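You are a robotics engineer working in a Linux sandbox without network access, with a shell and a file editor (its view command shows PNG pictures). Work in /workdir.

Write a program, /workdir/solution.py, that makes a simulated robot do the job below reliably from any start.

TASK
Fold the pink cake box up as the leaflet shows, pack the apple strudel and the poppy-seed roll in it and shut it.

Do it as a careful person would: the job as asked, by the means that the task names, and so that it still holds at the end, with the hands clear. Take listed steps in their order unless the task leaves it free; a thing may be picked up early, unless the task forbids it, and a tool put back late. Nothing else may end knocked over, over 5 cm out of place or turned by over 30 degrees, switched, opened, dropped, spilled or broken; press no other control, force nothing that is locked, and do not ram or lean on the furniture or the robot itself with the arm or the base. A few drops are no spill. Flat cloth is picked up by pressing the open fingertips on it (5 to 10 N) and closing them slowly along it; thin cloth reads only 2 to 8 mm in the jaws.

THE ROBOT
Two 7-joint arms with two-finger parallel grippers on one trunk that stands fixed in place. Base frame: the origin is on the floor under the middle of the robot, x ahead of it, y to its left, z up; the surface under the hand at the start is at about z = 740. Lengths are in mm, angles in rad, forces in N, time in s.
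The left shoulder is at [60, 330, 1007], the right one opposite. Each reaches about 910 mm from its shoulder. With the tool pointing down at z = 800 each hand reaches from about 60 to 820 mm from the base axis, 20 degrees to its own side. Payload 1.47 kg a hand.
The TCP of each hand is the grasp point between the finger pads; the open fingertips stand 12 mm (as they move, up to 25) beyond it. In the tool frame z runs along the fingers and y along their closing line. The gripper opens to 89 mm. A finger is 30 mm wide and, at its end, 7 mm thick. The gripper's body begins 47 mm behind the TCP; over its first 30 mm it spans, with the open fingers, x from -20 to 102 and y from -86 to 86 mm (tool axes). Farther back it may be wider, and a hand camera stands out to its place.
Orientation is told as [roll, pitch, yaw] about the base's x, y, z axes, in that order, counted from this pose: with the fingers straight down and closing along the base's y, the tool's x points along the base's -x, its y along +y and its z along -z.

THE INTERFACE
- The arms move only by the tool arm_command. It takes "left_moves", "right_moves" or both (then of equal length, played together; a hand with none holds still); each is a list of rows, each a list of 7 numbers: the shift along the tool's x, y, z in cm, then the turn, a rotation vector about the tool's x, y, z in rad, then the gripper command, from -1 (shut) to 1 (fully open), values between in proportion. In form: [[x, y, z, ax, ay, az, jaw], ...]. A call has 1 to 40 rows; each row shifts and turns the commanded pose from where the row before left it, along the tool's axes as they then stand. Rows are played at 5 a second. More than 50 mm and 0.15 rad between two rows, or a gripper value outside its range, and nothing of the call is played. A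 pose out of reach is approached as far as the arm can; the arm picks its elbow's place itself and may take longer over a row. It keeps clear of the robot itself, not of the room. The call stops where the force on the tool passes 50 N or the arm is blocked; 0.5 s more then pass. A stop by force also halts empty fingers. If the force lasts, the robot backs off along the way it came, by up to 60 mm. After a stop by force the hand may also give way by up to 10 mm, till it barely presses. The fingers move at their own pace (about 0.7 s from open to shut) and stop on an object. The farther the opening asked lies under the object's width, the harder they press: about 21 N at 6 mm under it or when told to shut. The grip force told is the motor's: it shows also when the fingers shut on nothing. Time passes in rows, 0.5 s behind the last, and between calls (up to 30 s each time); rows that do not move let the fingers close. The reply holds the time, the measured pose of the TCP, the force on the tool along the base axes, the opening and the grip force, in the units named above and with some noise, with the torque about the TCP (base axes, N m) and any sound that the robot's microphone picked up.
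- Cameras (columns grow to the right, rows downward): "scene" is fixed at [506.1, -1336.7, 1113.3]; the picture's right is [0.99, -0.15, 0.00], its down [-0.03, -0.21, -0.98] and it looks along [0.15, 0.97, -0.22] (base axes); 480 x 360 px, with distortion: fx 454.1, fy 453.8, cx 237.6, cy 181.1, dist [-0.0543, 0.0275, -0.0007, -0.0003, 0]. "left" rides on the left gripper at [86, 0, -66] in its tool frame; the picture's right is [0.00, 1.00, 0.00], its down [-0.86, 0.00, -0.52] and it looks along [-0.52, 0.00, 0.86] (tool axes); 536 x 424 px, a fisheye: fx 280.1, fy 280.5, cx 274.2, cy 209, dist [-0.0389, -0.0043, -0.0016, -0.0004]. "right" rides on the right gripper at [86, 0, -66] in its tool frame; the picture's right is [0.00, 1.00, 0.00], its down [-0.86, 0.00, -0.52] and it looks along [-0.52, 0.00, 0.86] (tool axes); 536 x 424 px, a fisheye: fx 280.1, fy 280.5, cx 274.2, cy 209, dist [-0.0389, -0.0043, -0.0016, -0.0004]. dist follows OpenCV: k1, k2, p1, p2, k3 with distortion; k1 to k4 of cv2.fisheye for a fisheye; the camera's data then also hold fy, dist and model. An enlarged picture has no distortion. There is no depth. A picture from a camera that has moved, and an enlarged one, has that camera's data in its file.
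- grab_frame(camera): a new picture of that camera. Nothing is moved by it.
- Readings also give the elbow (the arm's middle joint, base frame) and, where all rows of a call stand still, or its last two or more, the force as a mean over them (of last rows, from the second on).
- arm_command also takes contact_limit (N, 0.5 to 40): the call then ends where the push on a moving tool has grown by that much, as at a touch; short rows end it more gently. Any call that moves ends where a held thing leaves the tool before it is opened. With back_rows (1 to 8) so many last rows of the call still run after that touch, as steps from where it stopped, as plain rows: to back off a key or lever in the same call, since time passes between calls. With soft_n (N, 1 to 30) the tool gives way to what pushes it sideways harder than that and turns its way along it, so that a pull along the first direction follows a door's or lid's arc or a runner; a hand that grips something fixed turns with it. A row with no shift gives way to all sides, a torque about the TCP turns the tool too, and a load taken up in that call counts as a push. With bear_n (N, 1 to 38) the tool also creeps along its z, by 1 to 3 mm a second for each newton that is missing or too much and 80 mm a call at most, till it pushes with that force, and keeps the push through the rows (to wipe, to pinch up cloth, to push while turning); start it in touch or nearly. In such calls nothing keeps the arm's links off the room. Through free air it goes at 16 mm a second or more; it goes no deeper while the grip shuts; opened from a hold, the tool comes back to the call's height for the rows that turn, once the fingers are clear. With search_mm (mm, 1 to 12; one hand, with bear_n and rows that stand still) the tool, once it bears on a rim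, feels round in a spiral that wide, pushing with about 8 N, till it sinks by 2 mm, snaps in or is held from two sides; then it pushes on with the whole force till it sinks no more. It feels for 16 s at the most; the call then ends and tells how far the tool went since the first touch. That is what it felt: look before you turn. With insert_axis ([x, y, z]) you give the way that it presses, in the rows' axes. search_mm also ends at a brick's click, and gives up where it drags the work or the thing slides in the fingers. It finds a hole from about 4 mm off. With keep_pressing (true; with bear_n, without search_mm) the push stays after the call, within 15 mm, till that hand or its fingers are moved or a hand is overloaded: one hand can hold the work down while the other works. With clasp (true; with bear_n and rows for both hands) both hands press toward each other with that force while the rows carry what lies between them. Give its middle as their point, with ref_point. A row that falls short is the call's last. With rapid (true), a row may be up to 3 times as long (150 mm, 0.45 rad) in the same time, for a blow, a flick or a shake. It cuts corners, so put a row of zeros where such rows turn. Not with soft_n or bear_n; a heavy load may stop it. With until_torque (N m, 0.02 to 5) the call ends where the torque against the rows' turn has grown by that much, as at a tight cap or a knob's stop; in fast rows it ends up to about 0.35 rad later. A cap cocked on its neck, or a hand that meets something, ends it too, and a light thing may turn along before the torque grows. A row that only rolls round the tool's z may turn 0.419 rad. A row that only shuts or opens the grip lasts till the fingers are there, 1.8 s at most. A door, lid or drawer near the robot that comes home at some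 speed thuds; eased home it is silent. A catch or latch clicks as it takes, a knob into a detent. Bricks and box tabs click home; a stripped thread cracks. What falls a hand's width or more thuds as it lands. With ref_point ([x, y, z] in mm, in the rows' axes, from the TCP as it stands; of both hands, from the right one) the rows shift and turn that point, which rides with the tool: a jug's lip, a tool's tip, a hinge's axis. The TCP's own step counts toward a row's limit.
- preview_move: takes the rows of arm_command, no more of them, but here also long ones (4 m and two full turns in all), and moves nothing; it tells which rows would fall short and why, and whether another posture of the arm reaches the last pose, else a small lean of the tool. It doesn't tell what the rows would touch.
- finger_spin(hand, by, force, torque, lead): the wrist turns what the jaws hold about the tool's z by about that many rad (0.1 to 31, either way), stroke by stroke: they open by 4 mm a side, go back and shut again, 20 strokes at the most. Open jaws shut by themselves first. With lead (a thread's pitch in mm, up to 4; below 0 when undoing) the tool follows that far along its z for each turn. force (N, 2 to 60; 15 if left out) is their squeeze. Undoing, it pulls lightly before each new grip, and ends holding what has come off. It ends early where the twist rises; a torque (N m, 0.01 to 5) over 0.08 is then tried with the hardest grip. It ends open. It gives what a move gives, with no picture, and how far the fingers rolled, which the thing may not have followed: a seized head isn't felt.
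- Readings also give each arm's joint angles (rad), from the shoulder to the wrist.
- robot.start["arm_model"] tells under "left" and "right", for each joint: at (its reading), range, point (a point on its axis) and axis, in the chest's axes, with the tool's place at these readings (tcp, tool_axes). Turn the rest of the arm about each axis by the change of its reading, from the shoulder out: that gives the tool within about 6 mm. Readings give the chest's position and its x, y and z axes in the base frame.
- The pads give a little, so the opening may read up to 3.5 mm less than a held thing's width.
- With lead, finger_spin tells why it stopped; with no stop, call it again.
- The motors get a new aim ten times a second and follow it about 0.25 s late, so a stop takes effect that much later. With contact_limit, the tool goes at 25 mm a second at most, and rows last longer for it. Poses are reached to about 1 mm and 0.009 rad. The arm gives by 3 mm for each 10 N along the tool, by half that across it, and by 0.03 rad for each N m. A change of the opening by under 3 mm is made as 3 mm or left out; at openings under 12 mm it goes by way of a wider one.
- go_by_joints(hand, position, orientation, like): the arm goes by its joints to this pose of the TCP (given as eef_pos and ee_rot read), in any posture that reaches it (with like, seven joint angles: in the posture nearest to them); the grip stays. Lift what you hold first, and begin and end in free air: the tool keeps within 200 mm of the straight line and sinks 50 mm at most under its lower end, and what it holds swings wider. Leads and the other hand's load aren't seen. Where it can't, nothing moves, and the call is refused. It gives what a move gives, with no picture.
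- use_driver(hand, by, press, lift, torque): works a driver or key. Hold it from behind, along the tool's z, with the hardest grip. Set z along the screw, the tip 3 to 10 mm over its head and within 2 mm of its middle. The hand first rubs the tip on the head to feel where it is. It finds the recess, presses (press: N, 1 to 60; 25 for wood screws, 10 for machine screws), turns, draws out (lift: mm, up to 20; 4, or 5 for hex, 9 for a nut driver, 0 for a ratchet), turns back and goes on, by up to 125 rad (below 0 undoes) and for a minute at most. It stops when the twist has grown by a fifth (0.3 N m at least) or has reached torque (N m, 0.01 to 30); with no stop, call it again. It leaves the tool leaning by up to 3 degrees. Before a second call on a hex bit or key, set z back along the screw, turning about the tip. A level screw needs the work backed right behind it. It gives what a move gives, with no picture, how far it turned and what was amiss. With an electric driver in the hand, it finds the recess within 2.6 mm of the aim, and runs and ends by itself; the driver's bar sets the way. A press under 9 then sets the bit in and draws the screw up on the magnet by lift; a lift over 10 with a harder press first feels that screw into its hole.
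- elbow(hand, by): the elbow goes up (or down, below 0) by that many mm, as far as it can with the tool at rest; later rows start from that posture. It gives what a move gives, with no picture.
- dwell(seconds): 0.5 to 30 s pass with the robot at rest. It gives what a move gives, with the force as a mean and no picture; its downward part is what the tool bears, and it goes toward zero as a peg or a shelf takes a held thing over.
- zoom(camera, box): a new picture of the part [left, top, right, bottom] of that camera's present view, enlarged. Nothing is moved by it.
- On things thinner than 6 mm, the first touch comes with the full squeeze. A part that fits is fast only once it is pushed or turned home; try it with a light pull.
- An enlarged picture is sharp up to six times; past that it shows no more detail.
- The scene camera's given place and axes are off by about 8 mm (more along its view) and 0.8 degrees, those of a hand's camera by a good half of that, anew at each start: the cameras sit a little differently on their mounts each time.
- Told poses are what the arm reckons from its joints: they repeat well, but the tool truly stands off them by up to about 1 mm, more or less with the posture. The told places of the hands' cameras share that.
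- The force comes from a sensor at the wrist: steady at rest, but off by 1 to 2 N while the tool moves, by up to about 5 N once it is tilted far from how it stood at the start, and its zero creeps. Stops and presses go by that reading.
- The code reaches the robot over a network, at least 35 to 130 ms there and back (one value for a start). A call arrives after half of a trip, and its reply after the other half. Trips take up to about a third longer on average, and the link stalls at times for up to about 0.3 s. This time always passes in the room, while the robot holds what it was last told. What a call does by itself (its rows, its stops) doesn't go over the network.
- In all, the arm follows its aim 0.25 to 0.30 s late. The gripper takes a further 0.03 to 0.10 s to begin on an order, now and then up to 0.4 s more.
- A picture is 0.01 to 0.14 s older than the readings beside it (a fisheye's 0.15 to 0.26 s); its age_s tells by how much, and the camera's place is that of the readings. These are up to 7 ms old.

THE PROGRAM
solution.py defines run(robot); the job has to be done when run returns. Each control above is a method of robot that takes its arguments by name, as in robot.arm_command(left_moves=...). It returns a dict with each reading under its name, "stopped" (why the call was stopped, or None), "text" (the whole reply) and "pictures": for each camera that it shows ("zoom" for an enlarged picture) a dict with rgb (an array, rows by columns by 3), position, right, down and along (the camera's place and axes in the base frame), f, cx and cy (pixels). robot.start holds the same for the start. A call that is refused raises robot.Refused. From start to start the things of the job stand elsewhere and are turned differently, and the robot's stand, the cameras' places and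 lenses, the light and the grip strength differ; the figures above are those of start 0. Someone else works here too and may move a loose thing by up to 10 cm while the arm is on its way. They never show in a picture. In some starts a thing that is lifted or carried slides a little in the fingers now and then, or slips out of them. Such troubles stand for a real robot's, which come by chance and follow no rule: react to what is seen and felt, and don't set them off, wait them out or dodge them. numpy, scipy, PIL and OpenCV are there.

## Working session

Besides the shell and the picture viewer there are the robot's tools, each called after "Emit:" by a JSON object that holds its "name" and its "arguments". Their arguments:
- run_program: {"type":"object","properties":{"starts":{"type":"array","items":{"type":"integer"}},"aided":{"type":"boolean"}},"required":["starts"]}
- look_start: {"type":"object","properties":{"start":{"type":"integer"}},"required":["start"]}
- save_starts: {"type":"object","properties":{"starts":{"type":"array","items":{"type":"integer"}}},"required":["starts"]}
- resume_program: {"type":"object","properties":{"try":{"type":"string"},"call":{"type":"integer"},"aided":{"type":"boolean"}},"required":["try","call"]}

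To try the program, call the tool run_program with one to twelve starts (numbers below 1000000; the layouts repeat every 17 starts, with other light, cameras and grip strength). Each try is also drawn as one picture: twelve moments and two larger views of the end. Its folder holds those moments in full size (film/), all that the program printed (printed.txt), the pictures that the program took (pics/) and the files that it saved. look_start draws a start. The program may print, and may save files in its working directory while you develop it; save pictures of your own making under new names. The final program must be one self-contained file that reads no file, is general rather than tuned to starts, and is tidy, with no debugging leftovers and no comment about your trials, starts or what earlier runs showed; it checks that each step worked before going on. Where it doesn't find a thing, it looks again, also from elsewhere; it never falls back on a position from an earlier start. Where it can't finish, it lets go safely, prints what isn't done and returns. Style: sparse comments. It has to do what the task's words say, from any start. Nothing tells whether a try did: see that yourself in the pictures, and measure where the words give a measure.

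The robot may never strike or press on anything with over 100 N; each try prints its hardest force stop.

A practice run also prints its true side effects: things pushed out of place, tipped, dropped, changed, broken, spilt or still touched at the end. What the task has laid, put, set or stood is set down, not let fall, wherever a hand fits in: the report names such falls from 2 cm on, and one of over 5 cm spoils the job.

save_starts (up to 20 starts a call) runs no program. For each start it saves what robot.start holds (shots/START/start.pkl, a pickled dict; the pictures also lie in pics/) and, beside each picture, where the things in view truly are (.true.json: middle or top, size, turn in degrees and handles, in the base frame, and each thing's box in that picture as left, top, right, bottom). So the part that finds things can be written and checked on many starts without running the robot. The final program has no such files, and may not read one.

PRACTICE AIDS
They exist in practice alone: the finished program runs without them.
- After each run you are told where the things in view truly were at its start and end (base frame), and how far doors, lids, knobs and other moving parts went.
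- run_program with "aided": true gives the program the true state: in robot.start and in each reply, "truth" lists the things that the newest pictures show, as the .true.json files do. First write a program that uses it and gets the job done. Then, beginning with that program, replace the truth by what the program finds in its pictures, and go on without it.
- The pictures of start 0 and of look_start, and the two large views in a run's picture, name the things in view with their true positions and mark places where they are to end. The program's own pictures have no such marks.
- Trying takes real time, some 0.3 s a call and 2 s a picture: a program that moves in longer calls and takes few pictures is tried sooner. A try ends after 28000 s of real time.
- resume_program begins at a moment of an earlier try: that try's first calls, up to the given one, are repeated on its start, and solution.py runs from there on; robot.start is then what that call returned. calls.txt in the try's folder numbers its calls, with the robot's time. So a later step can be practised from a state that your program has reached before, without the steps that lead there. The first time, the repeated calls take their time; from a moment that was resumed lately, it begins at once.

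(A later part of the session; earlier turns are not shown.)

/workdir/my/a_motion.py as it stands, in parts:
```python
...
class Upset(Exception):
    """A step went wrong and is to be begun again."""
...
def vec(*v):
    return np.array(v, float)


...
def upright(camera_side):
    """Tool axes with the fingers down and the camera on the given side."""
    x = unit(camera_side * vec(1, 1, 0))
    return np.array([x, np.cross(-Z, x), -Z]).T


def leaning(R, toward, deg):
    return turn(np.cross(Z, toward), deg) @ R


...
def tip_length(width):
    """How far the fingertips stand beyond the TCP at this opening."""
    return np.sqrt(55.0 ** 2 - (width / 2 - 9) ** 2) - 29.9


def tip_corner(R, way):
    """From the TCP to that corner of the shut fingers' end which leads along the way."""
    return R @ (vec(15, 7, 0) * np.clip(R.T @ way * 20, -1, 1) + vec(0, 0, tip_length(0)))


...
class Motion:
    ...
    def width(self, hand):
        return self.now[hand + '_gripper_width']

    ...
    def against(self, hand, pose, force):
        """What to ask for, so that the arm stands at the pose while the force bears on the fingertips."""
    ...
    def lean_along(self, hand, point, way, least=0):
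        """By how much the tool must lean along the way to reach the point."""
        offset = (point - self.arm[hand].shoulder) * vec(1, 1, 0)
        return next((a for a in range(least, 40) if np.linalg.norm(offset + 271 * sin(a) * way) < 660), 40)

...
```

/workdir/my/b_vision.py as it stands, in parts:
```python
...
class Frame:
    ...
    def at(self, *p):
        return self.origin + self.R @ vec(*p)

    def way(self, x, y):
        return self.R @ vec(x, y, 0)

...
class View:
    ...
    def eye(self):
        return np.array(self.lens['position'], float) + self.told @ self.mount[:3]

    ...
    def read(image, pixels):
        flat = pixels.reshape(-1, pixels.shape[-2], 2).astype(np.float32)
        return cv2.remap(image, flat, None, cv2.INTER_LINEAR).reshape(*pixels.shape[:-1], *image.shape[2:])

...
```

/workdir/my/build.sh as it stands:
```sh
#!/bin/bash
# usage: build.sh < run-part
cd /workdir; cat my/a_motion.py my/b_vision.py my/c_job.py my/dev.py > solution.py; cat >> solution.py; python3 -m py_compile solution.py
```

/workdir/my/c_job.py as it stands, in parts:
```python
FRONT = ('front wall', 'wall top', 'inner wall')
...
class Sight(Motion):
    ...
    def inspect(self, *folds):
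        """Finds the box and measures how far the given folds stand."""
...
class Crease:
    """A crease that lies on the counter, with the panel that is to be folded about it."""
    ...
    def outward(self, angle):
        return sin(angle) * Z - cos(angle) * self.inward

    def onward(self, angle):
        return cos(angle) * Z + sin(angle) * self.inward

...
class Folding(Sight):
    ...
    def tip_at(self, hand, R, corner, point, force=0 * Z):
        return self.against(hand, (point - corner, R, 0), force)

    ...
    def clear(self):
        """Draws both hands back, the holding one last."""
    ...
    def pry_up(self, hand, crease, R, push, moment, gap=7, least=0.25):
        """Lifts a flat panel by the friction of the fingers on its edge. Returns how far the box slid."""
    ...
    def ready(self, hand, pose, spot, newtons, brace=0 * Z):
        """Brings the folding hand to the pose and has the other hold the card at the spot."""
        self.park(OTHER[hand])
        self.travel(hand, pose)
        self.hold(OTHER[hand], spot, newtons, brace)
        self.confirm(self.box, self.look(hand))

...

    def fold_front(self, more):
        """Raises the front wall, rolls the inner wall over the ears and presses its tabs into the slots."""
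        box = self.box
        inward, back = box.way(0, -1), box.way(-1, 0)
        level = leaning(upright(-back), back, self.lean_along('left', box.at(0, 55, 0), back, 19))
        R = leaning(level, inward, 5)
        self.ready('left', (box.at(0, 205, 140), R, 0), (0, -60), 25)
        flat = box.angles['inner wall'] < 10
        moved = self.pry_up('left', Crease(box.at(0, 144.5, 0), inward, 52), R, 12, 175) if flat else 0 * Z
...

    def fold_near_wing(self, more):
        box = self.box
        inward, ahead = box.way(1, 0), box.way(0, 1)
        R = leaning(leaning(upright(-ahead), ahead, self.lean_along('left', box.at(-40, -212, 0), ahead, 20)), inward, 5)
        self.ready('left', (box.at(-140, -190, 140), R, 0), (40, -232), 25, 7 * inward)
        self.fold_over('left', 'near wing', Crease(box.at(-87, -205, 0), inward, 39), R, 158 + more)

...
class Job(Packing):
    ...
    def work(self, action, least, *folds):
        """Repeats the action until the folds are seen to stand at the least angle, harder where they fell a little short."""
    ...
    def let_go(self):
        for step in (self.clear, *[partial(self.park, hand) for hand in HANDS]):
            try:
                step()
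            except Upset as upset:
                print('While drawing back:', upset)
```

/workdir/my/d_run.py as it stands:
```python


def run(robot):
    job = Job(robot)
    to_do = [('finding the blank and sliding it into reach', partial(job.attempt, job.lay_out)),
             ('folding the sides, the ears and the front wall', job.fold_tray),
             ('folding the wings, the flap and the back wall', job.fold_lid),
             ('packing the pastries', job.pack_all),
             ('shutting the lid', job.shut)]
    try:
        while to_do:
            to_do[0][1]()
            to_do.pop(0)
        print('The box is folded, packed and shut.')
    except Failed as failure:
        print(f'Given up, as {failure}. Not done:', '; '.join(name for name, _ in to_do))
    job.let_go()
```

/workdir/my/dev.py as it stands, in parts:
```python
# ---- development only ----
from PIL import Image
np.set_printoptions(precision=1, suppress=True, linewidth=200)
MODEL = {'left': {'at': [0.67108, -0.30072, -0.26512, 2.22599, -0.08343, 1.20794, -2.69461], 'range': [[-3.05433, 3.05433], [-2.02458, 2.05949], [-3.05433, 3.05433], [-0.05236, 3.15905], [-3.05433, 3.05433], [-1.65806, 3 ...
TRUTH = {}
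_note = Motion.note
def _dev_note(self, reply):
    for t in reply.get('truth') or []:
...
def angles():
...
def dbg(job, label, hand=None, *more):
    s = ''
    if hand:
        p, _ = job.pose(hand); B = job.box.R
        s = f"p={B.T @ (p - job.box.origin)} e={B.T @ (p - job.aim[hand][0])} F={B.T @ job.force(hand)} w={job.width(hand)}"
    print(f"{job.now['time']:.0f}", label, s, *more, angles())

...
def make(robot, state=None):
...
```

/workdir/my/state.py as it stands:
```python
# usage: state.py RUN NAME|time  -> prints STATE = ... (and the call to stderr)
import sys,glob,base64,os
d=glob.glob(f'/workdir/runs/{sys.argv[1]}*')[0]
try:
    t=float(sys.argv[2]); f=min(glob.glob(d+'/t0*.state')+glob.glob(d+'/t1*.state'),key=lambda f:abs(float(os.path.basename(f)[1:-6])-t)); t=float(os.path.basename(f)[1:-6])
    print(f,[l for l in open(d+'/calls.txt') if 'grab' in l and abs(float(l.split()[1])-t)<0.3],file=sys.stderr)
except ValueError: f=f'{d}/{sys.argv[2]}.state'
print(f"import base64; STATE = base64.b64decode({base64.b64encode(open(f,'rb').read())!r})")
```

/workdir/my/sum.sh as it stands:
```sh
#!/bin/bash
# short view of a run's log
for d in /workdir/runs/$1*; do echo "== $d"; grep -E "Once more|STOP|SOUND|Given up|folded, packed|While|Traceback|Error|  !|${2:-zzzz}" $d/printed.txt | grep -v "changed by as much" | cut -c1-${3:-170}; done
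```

```bash
cd /workdir; python3 - <<'EOF'
s=open('my/c_job.py').read()
old=s[s.index("    def fold_front(self, more):"):s.index("    def fold_near_wing")]
new='''    def front_tool(self):
        back = self.box.way(-1, 0)
        return leaning(upright(-back), back, self.lean_along('left', self.box.at(0, 55, 0), back, 19))

    def straddle(self, inner, height, outer=None, force=0 * Z, roll=0, wall=90):
        """The left hand's inner fingertip and outer pad at these places across the front wall, which stands at `wall`."""
        box, opening = self.box, 0 if outer is None else outer - inner
        R, tilt = leaning(self.front_tool(), box.way(0, 1), roll), leaning(np.eye(3), box.way(0, 1), 90 - wall)
        offset = box.R @ vec(0, inner + opening / 2 - 96.5, height) - R @ vec(-15, 0, tip_length(opening))
        return self.against('left', (box.at(0, 96.5, 0) + tilt @ offset, tilt @ R, opening), force)

    def raise_front(self):
        """Lifts the inner wall by its edge, pushes the front wall up by it and opens the fingers over both."""
        box, level, go, straddle = self.box, self.front_tool(), partial(self.go, 'left'), self.straddle
        inward = box.way(0, -1)
        R = leaning(level, inward, 5)
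        self.ready('left', (box.at(0, 205, 140), R, 0), (0, -60), 25)
        moved = self.pry_up('left', Crease(box.at(0, 144.5, 0), inward, 52), R, 12, 175) if box.angles['inner wall'] < 10 else 0 * Z
        wall = Crease(box.at(0, 96.5, 0) + moved, inward, 48)
        box.origin = box.origin + moved / 2

        def raising(a, bend, force):
            """The fingers behind the inner wall's end while the front wall stands at a."""
            top = wall.point + 48 * wall.outward(a) + 7 * wall.outward(a + 0.84 * bend) - 1.5 * wall.onward(a + bend)
            tool = leaning(level, inward, np.interp(a, (30, 80), (-20, 0)))
            point = top + 45 * wall.outward(a + bend) - 10 * wall.outward(max(a + bend, 70))
            return self.tip_at('left', tool, tip_corner(tool, inward - 2 * Z), point, -force * wall.onward(a + bend))

        first = raising(0, 25, 0)
        go((first[0] - 6 * inward, *first[1:]), first, raising(0, 42, 1), *[raising(a, 57, 2.3) for a in range(8, 90, 10)])
        dbg(self, 'front up', 'left')
        go(straddle(68, 69, force=2 * Z - 2 * inward), straddle(64, 62, force=4 * Z))
        go(*[straddle(64, 62, y, 4 * Z) for y in (75, 86, 97, 108, 108)])
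        dbg(self, 'open', 'left')
        go(*[straddle(*p, 3 * Z) for p in ((60, 52, 108), (59, 42, 106), (60, 33, 103))], step=5)

    def take_front_again(self):
        """Straddles a front wall that has sprung back half way, and sets it upright."""
        box, wall = self.box, np.clip(self.box.angles['front wall'], 54, 90)
        self.ready('left', (box.at(0, 205, 140), self.front_tool(), 0), (0, -60), 25)
        self.go('left', *[self.straddle(62, height, 110, wall=wall) for height in (120, 120, 70)])
        self.go('left', self.straddle(62, 40, 110, wall=wall), self.straddle(62, 36, 104, wall=(wall + 90) / 2),
                self.straddle(60, 33, 103, 3 * Z), step=5)
        dbg(self, 'again', 'left')

    def fold_front(self, more):
        """Raises the front wall, rolls the inner wall over the ears and presses its tabs into the slots."""
        go, straddle, inward = partial(self.go, 'left'), self.straddle, self.box.way(0, -1)
        if sum(self.box.angles[name] for name in FRONT) < 120:
            self.raise_front()
        else:
            self.take_front_again()
        go(*[straddle(*p, 3 * Z) for p in ((63, 24, 101), (65, 16, 100), (67, 8, 100))], step=5)
        for rise in (7, 9, 11):
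            # Rising as they close, the fingers ease the tabs over the floor.
            go(*[straddle(y, 5 + rise * s, 100 + s, (2 + 5 * s) * (inward - 0.4 * Z))
                 for y, s in ((71, 0), (75, 0.2), (78, 0.4), (80, 0.6), (83, 0.8), (86, 0.9), (89, 1), (89, 1))])
            dbg(self, 'down', 'left')
            go(*[straddle(93, 12, 93)] * 4)
            dbg(self, 'shut', 'left')
            if self.width('left') > 11:
                go(*[straddle(93, 14, 93, roll=roll) for roll in (3, 6, 6, 3, 0, 0)])
                dbg(self, 'rolled', 'left')
            if self.width('left') < 12:
                go(*[straddle(93, 7, 93, f * Z) for f in (0, 12, 22, 30, 30)])
                dbg(self, 'pinched', 'left')
                self.locked = self.width('left') < 11
                go(*[straddle(93, 7, 93, f * Z) for f in (15, 0, 0)])
            if self.locked and self.clicks >= 2:
                break
            go(*[straddle(64, 8, 104)] * 3)
        if not self.locked:
            go(straddle(64, 80, 104))
            raise Upset('the tabs are not in their slots')
        go(*[straddle(84, 8, 104)] * 3, straddle(84, 65, 104), *[straddle(92, 65)] * 3)
        go(straddle(92, 53), *[straddle(92, 50, force=f * Z) for f in (10, 20, 28, 28, 28)])
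        dbg(self, 'seated', 'left')
        go(straddle(92, 53), straddle(92, 130))

'''
s=s.replace(old,new)
open('my/c_job.py','w').write(s)
EOF
awk '$2>344 && $2<360' runs/074_start3/calls.txt | tr '\n' ';'
(python3 my/state.py 072_start3 313.7; cat <<'EOF'
def run(robot):
    job=make(robot,STATE); box=job.box
    job.aim['left']=(*job.aim['left'][:2],25); job.aim['right']=(*job.aim['right'][:2],0)
    job.go('left',*[job.straddle(64,8,104)]*3,job.straddle(64,80,104))
    job.clear(); job.inspect(FRONT); dbg(job,'rest',None,box.angles)
    job.work(job.fold_front, 80, FRONT)
    print(job.locked, job.clicks)
    job.let_go()
EOF
) | my/build.sh
```

```text
185 344.2 s arm_command;186 346.0 s arm_command;187 348.3 s arm_command;188 349.5 s arm_command;189 350.3 s arm_command;190 353.0 s arm_command;191 354.2 s arm_command;192 355.1 s arm_command;193 356.4 s arm_command;194 358.0 s arm_command;195 359.2 s arm_command;/workdir/runs/072_start3/t00313.7.state ['169 313.8 s grab_frame\n']
```

Emit:
{"name": "resume_program", "arguments": {"try": "072_start3", "call": 189, "aided": true}}

```text
start 3: the program ran to its end; ended at 418 s after 39 calls; force stops 0; side effects: none; picture: runs/075_start3/film.png
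truly, at the start (base frame, mm): pink cake box middle [570.0, -228.0, 741.0], turned 152.0 degrees; apple strudel middle [696.0, 137.0, 769.0], turned -106.0 degrees; pink cake box inside top [569.0, -229.0, 743.0], turned 152.0 degrees; poppy-seed roll middle [672.0, 57.0, 769.0], turned -106.0 degrees; cooling board middle [684.0, 97.0, 747.0], turned -106.0 degrees; pink cake box right front ear middle [525.0, -66.0, 741.0], turned to -0.0 degrees (shut 90.0, open 0.0); pink cake box right back ear middle [412.0, -280.0, 741.0], turned to 0.0 degrees (shut 90.0, open 0.0); pink cake box right side middle [468.0, -174.0, 741.0], turned to 0.0 degrees (shut 90.0, open 0.0); pink cake box inner wall middle [652.0, -73.0, 741.0], turned to 0.0 degrees (shut 90.0, open 0.0); pink cake box back wall middle [514.0, -335.0, 741.0], turned to -0.0 degrees (shut 90.0, open 0.0); pink cake box right lid wing middle [365.0, -390.0, 741.0], turned to 0.0 degrees (shut 90.0, open 0.0); pink cake box wall top middle [639.0, -97.0, 741.0], turned to -0.0 degrees (shut 90.0, open 0.0); pink cake box front wall middle [627.0, -121.0, 741.0], turned to -0.0 degrees (shut 90.0, open 0.0); pink cake box lid middle [460.0, -437.0, 741.0], turned to -0.0 degrees (shut 90.0, open 0.0); pink cake box left back ear middle [616.0, -388.0, 741.0], turned to 0.0 degrees (shut 90.0, open 0.0); pink cake box left side middle [673.0, -282.0, 741.0], turned to 0.0 degrees (shut 90.0, open 0.0)
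truly, at the end (base frame, mm): pink cake box middle [516.0, -223.0, 741.0], turned 179.0 degrees; apple strudel middle [696.0, 137.0, 769.0], turned -106.0 degrees; pink cake box inside top [516.0, -224.0, 743.0], turned 179.0 degrees; poppy-seed roll middle [672.0, 57.0, 769.0], turned -106.0 degrees; pink cake box right lid wing middle [406.0, -460.0, 742.0], turned to 0.0 degrees (shut 90.0, open 0.0); pink cake box lid flap middle [510.0, -570.0, 742.0], turned to 0.1 degrees (shut 90.0, open 0.0); pink cake box lid middle [512.0, -459.0, 742.0], turned to -0.0 degrees (shut 90.0, open 0.0); pink cake box right back ear middle [451.0, -317.0, 765.0], turned to 84.6 degrees (shut 90.0, open 0.0); pink cake box back wall middle [514.0, -343.0, 742.0], turned to 0.0 degrees (shut 90.0, open 0.0); pink cake box left lid wing middle [618.0, -464.0, 742.0], turned to 0.3 degrees (shut 90.0, open 0.0); pink cake box left back ear middle [579.0, -320.0, 765.0], turned to 83.3 degrees (shut 90.0, open 0.0); pink cake box right side middle [426.0, -221.0, 766.0], turned to 91.6 degrees (shut 90.0, open 0.0)
truly, parts that move: pink cake box right front ear turns from 90 (shut) to 0 (open) degrees: -0 at the start, -0 to 105.4 on the way, 89.6 at the end; pink cake box right back ear turns from 90 (shut) to 0 (open) degrees: 0 at the start, 0 to 84.8 on the way, 84.6 at the end; pink cake box right side turns from 90 (shut) to 0 (open) degrees: 0 at the start, 0 to 92.1 on the way, 91.6 at the end; pink cake box inner wall turns from 90 (shut) to 0 (open) degrees: 0 at the start, 0 to 111.1 on the way, 91.5 at the end; pink cake box back wall turns from 90 (shut) to 0 (open) degrees: -0 at the start, -0 to 0.6 on the way, 0 at the end; pink cake box right lid wing turns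 from 90 (shut) to 0 (open) degrees: 0 at the start, 0 to 0 on the way, 0 at the end; pink cake box wall top turns from 90 (shut) to 0 (open) degrees: -0 at the start, -0 to 87.6 on the way, 87.6 at the end; pink cake box front wall turns from 90 (shut) to 0 (open) degrees: -0 at the start, -0 to 91.1 on the way, 89.4 at the end
    v1 pink  share=0.98 doubt=0.9 err=[-1.2  1.3 -0.8] inner wall=57/43 far back ear=78/83
365 rest  {'floor': 0.0, 'front wall': np.float64(54.68613206439416), 'wall top': np.float64(55.972345005535665), 'inner wall': np.float64(56.7184753818512), 'back wall': 0.0, 'lid': 0.0, 'flap': 0.0, 'near side': np.float64(90.27315008995161), 'near front ear': np.float64(87.2237244145489), 'near back ear': np.float64(81.54943921317026), 'near wing': 0.0, 'far side': np.float64(90.86326469731783), 'far front ear': np.float64(84.22934397694586), 'far back ear': np.float64(78.48637777252816), 'far wing': 0.0} walltop=54 innerwall=43 fwall=51 Rbear=85 Lbear=83 Rside=90 Lside=90 Rfear=88 Lfear=88 |516 -223 -1
381 hold p=[  0.1 -54.4  30.2] e=[ 7.2 -0.7 14.6] F=[-0.7  0.6 26.8] w=0.0  |516 -223 -1
    v2 pink  share=0.92 doubt=0.8 err=[-0.7  2.5 -0.1]
389 again p=[ 8.6 82.4 66.7] e=[2.5 0.1 9. ] F=[-0.7  3.  10.6] w=44.4 walltop=49 innerwall=69 fwall=81 Rside=92 Rfear=105 |516 -223 -1
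393 down p=[ 6.9 85.  62.9] e=[ -1.9 -14.8  21.1] F=[-5.  -7.5 23. ] w=22.3 walltop=30 innerwall=109 fwall=91 Rfear=98 Lfear=96 |516 -223 -1
395 shut p=[ 7.1 85.4 60.4] e=[ 0.8 -7.6 20.5] F=[-6.7  1.6 25.3] w=20.8 walltop=35 innerwall=111 Rfear=96 |516 -223 -1
  STOP stopped in row 3 (left hand): the held thing left the tool; the commanded pose is now the measured one
397 hold p=[ -0.4 -55.1  30.4] e=[ 6.6 -1.6 12.7] F=[-1.7 -0.  24.8] w=0.0 walltop=70 innerwall=107 Rfear=90 Lfear=90 |517 -223 -1
399 rolled p=[ 5.6 92.  44.7] e=[-0.6 -1.   2.8] F=[-0.8  0.7  3.4] w=10.3 innerwall=109 |517 -223 -1
  SOUND heard: click, click
400 pinched p=[ 5.7 91.7 41. ] e=[ 7.9 -6.2 32.5] F=[-5.2  8.  41.5] w=9.6 walltop=83 innerwall=97 |517 -223 -1
405 seated p=[ 5.  92.2 77.4] e=[ 5.9 -3.9 24.1] F=[-1.9  4.4 30.5] w=0.0 walltop=88 innerwall=92 |517 -223 -1
    v3 pink  share=0.98 doubt=1.0 err=[-0.4  2.  -0.7] wall top=93/88 far front ear=84/90 far back ear=78/83
True 2
```

```bash
cd /workdir; python3 - <<'EOF'
s=open('my/c_job.py').read()
s=s.replace('''        self.go('left', self.straddle(62, 40, 110, wall=wall), self.straddle(62, 36, 104, wall=(wall + 90) / 2),
                self.straddle(60, 33, 103, 3 * Z), step=5)
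''','''        self.go('left', self.straddle(62, 42, 110, roll=(wall - 54) / 2, wall=wall), self.straddle(57, 44, 101, roll=28),
                self.straddle(58, 42, 100, roll=10), self.straddle(59, 33, 101, 3 * Z), step=5)
''')
s=s.replace("straddle(93, 7, 93, f * Z)","straddle(93, 8, 93, f * Z)")
open('my/c_job.py','w').write(s)
EOF
(python3 my/state.py 072_start3 313.7; cat <<'EOF'
def run(robot):
    job=make(robot,STATE); box=job.box
    job.aim['left']=(*job.aim['left'][:2],25); job.aim['right']=(*job.aim['right'][:2],0)
    job.go('left',*[job.straddle(64,8,104)]*3,job.straddle(64,80,104))
    job.clear(); job.inspect(FRONT)
    job.work(job.fold_front, 80, FRONT)
    print(job.locked, job.clicks)
    job.let_go()
EOF
) | my/build.sh
```

```text
/workdir/runs/072_start3/t00313.7.state ['169 313.8 s grab_frame\n']
```

Emit:
{"name": "resume_program", "arguments": {"try": "072_start3", "call": 189, "aided": true}}

```text
start 3: the program ran to its end; ended at 418 s after 35 calls; force stops 0; side effects: none; picture: runs/076_start3/film.png
truly, at the start (base frame, mm): pink cake box middle [570.0, -228.0, 741.0], turned 152.0 degrees; apple strudel middle [696.0, 137.0, 769.0], turned -106.0 degrees; pink cake box inside top [569.0, -229.0, 743.0], turned 152.0 degrees; poppy-seed roll middle [672.0, 57.0, 769.0], turned -106.0 degrees; cooling board middle [684.0, 97.0, 747.0], turned -106.0 degrees; pink cake box right front ear middle [525.0, -66.0, 741.0], turned to -0.0 degrees (shut 90.0, open 0.0); pink cake box right back ear middle [412.0, -280.0, 741.0], turned to 0.0 degrees (shut 90.0, open 0.0); pink cake box right side middle [468.0, -174.0, 741.0], turned to 0.0 degrees (shut 90.0, open 0.0); pink cake box inner wall middle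 [652.0, -73.0, 741.0], turned to 0.0 degrees (shut 90.0, open 0.0); pink cake box back wall middle [514.0, -335.0, 741.0], turned to -0.0 degrees (shut 90.0, open 0.0); pink cake box right lid wing middle [365.0, -390.0, 741.0], turned to 0.0 degrees (shut 90.0, open 0.0); pink cake box wall top middle [639.0, -97.0, 741.0], turned to -0.0 degrees (shut 90.0, open 0.0); pink cake box front wall middle [627.0, -121.0, 741.0], turned to -0.0 degrees (shut 90.0, open 0.0); pink cake box lid middle [460.0, -437.0, 741.0], turned to -0.0 degrees (shut 90.0, open 0.0); pink cake box left back ear middle [616.0, -388.0, 741.0], turned to 0.0 degrees (shut 90.0, open 0.0); pink cake box left side middle [673.0, -282.0, 741.0], turned to 0.0 degrees (shut 90.0, open 0.0)
truly, at the end (base frame, mm): pink cake box middle [516.0, -222.0, 741.0], turned 178.0 degrees; apple strudel middle [696.0, 137.0, 769.0], turned -106.0 degrees; pink cake box inside top [516.0, -223.0, 743.0], turned 178.0 degrees; poppy-seed roll middle [672.0, 57.0, 769.0], turned -106.0 degrees; pink cake box right lid wing middle [403.0, -458.0, 742.0], turned to 0.0 degrees (shut 90.0, open 0.0); pink cake box lid flap middle [505.0, -569.0, 742.0], turned to 0.1 degrees (shut 90.0, open 0.0); pink cake box lid middle [508.0, -458.0, 742.0], turned to -0.0 degrees (shut 90.0, open 0.0); pink cake box right back ear middle [449.0, -315.0, 765.0], turned to 84.6 degrees (shut 90.0, open 0.0); pink cake box left lid wing middle [614.0, -465.0, 742.0], turned to 0.2 degrees (shut 90.0, open 0.0); pink cake box back wall middle [512.0, -342.0, 742.0], turned to 0.0 degrees (shut 90.0, open 0.0); pink cake box left back ear middle [578.0, -320.0, 765.0], turned to 83.4 degrees (shut 90.0, open 0.0); pink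 cake box right side middle [425.0, -219.0, 766.0], turned to 90.3 degrees (shut 90.0, open 0.0)
truly, parts that move: pink cake box right front ear turns from 90 (shut) to 0 (open) degrees: -0 at the start, -0 to 90 on the way, 89.6 at the end; pink cake box right back ear turns from 90 (shut) to 0 (open) degrees: 0 at the start, 0 to 84.8 on the way, 84.6 at the end; pink cake box right side turns from 90 (shut) to 0 (open) degrees: 0 at the start, 0 to 90.5 on the way, 90.3 at the end; pink cake box inner wall turns from 90 (shut) to 0 (open) degrees: 0 at the start, 0 to 109.5 on the way, 85.2 at the end; pink cake box back wall turns from 90 (shut) to 0 (open) degrees: -0 at the start, -0 to 0.6 on the way, 0 at the end; pink cake box right lid wing turns from 90 (shut) to 0 (open) degrees: 0 at the start, 0 to 0 on the way, 0 at the end; pink cake box wall top turns from 90 (shut) to 0 (open) degrees: -0 at the start, -0 to 93.9 on the way, 93.9 at the end; pink cake box front wall turns from 90 (shut) to 0 (open) degrees: -0 at the start, -0 to 90.5 on the way, 89.4 at the end
    v1 pink  share=0.97 doubt=0.9 err=[-0.6  1.7 -0.4] inner wall=57/43 far back ear=78/83
383 hold p=[ -0.1 -54.2  30.3] e=[ 6.2 -1.6 13.5] F=[ 0.1 -1.  22.7] w=0.0 walltop=54 innerwall=43 fwall=51 Rbear=85 Lbear=83 Rside=90 Lside=90 Rfear=88 Lfear=88 |516 -225 -2
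    v2 pink  share=0.92 doubt=0.8 err=[-0.4  3.1  0.2]
391 again p=[ 6.6 80.8 60.2] e=[0.5 0.  2.4] F=[-0.2  1.2  2.3] w=42.8 walltop=71 innerwall=55 fwall=82 |516 -225 -2
396 down p=[ 5.4 93.5 40.1] e=[-3.2 -6.4 -1.6] F=[ 0.7 -9.7 -6. ] w=13.7 innerwall=102 fwall=89 Rfear=90 Lfear=90 |516 -220 -2
398 shut p=[ 6.2 95.2 39.4] e=[-0.1  2.2 -0.5] F=[-1.9  2.  -0.7] w=9.6 innerwall=110 |517 -220 -2
  SOUND heard: click, click
399 pinched p=[ 6.3 95.  35.6] e=[ 8.3 -2.9 25.9] F=[-1.3  4.7 30.6] w=9.6 walltop=81 innerwall=100 |517 -220 -2
404 seated p=[ 5.1 91.  76.6] e=[ 6.  -4.8 23.4] F=[ 0.7  1.6 26.9] w=0.0 walltop=94 innerwall=85 |517 -221 -2
    v3 pink  share=0.99 doubt=1.0 err=[-0.6  1.5 -0.5] inner wall=90/85 far front ear=84/90 far back ear=78/83
True 2
```

```bash
cd /workdir; python3 - <<'EOF'
s=open('my/dev.py').read()
s=s.replace("from PIL import Image\n","""from PIL import Image
import builtins
def print(*a):
    with open('log.txt', 'a') as f: builtins.print(*a, file=f)
    if str(a[0]).startswith(('Once', 'Given', 'The box', 'While', '>')): builtins.print(*a)
""")
open('my/dev.py','w').write(s)
EOF
sed -i 's#\$d/printed.txt#$d/log.txt#' my/sum.sh; my/build.sh < my/d_run.py
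```

```text
(no output)
```

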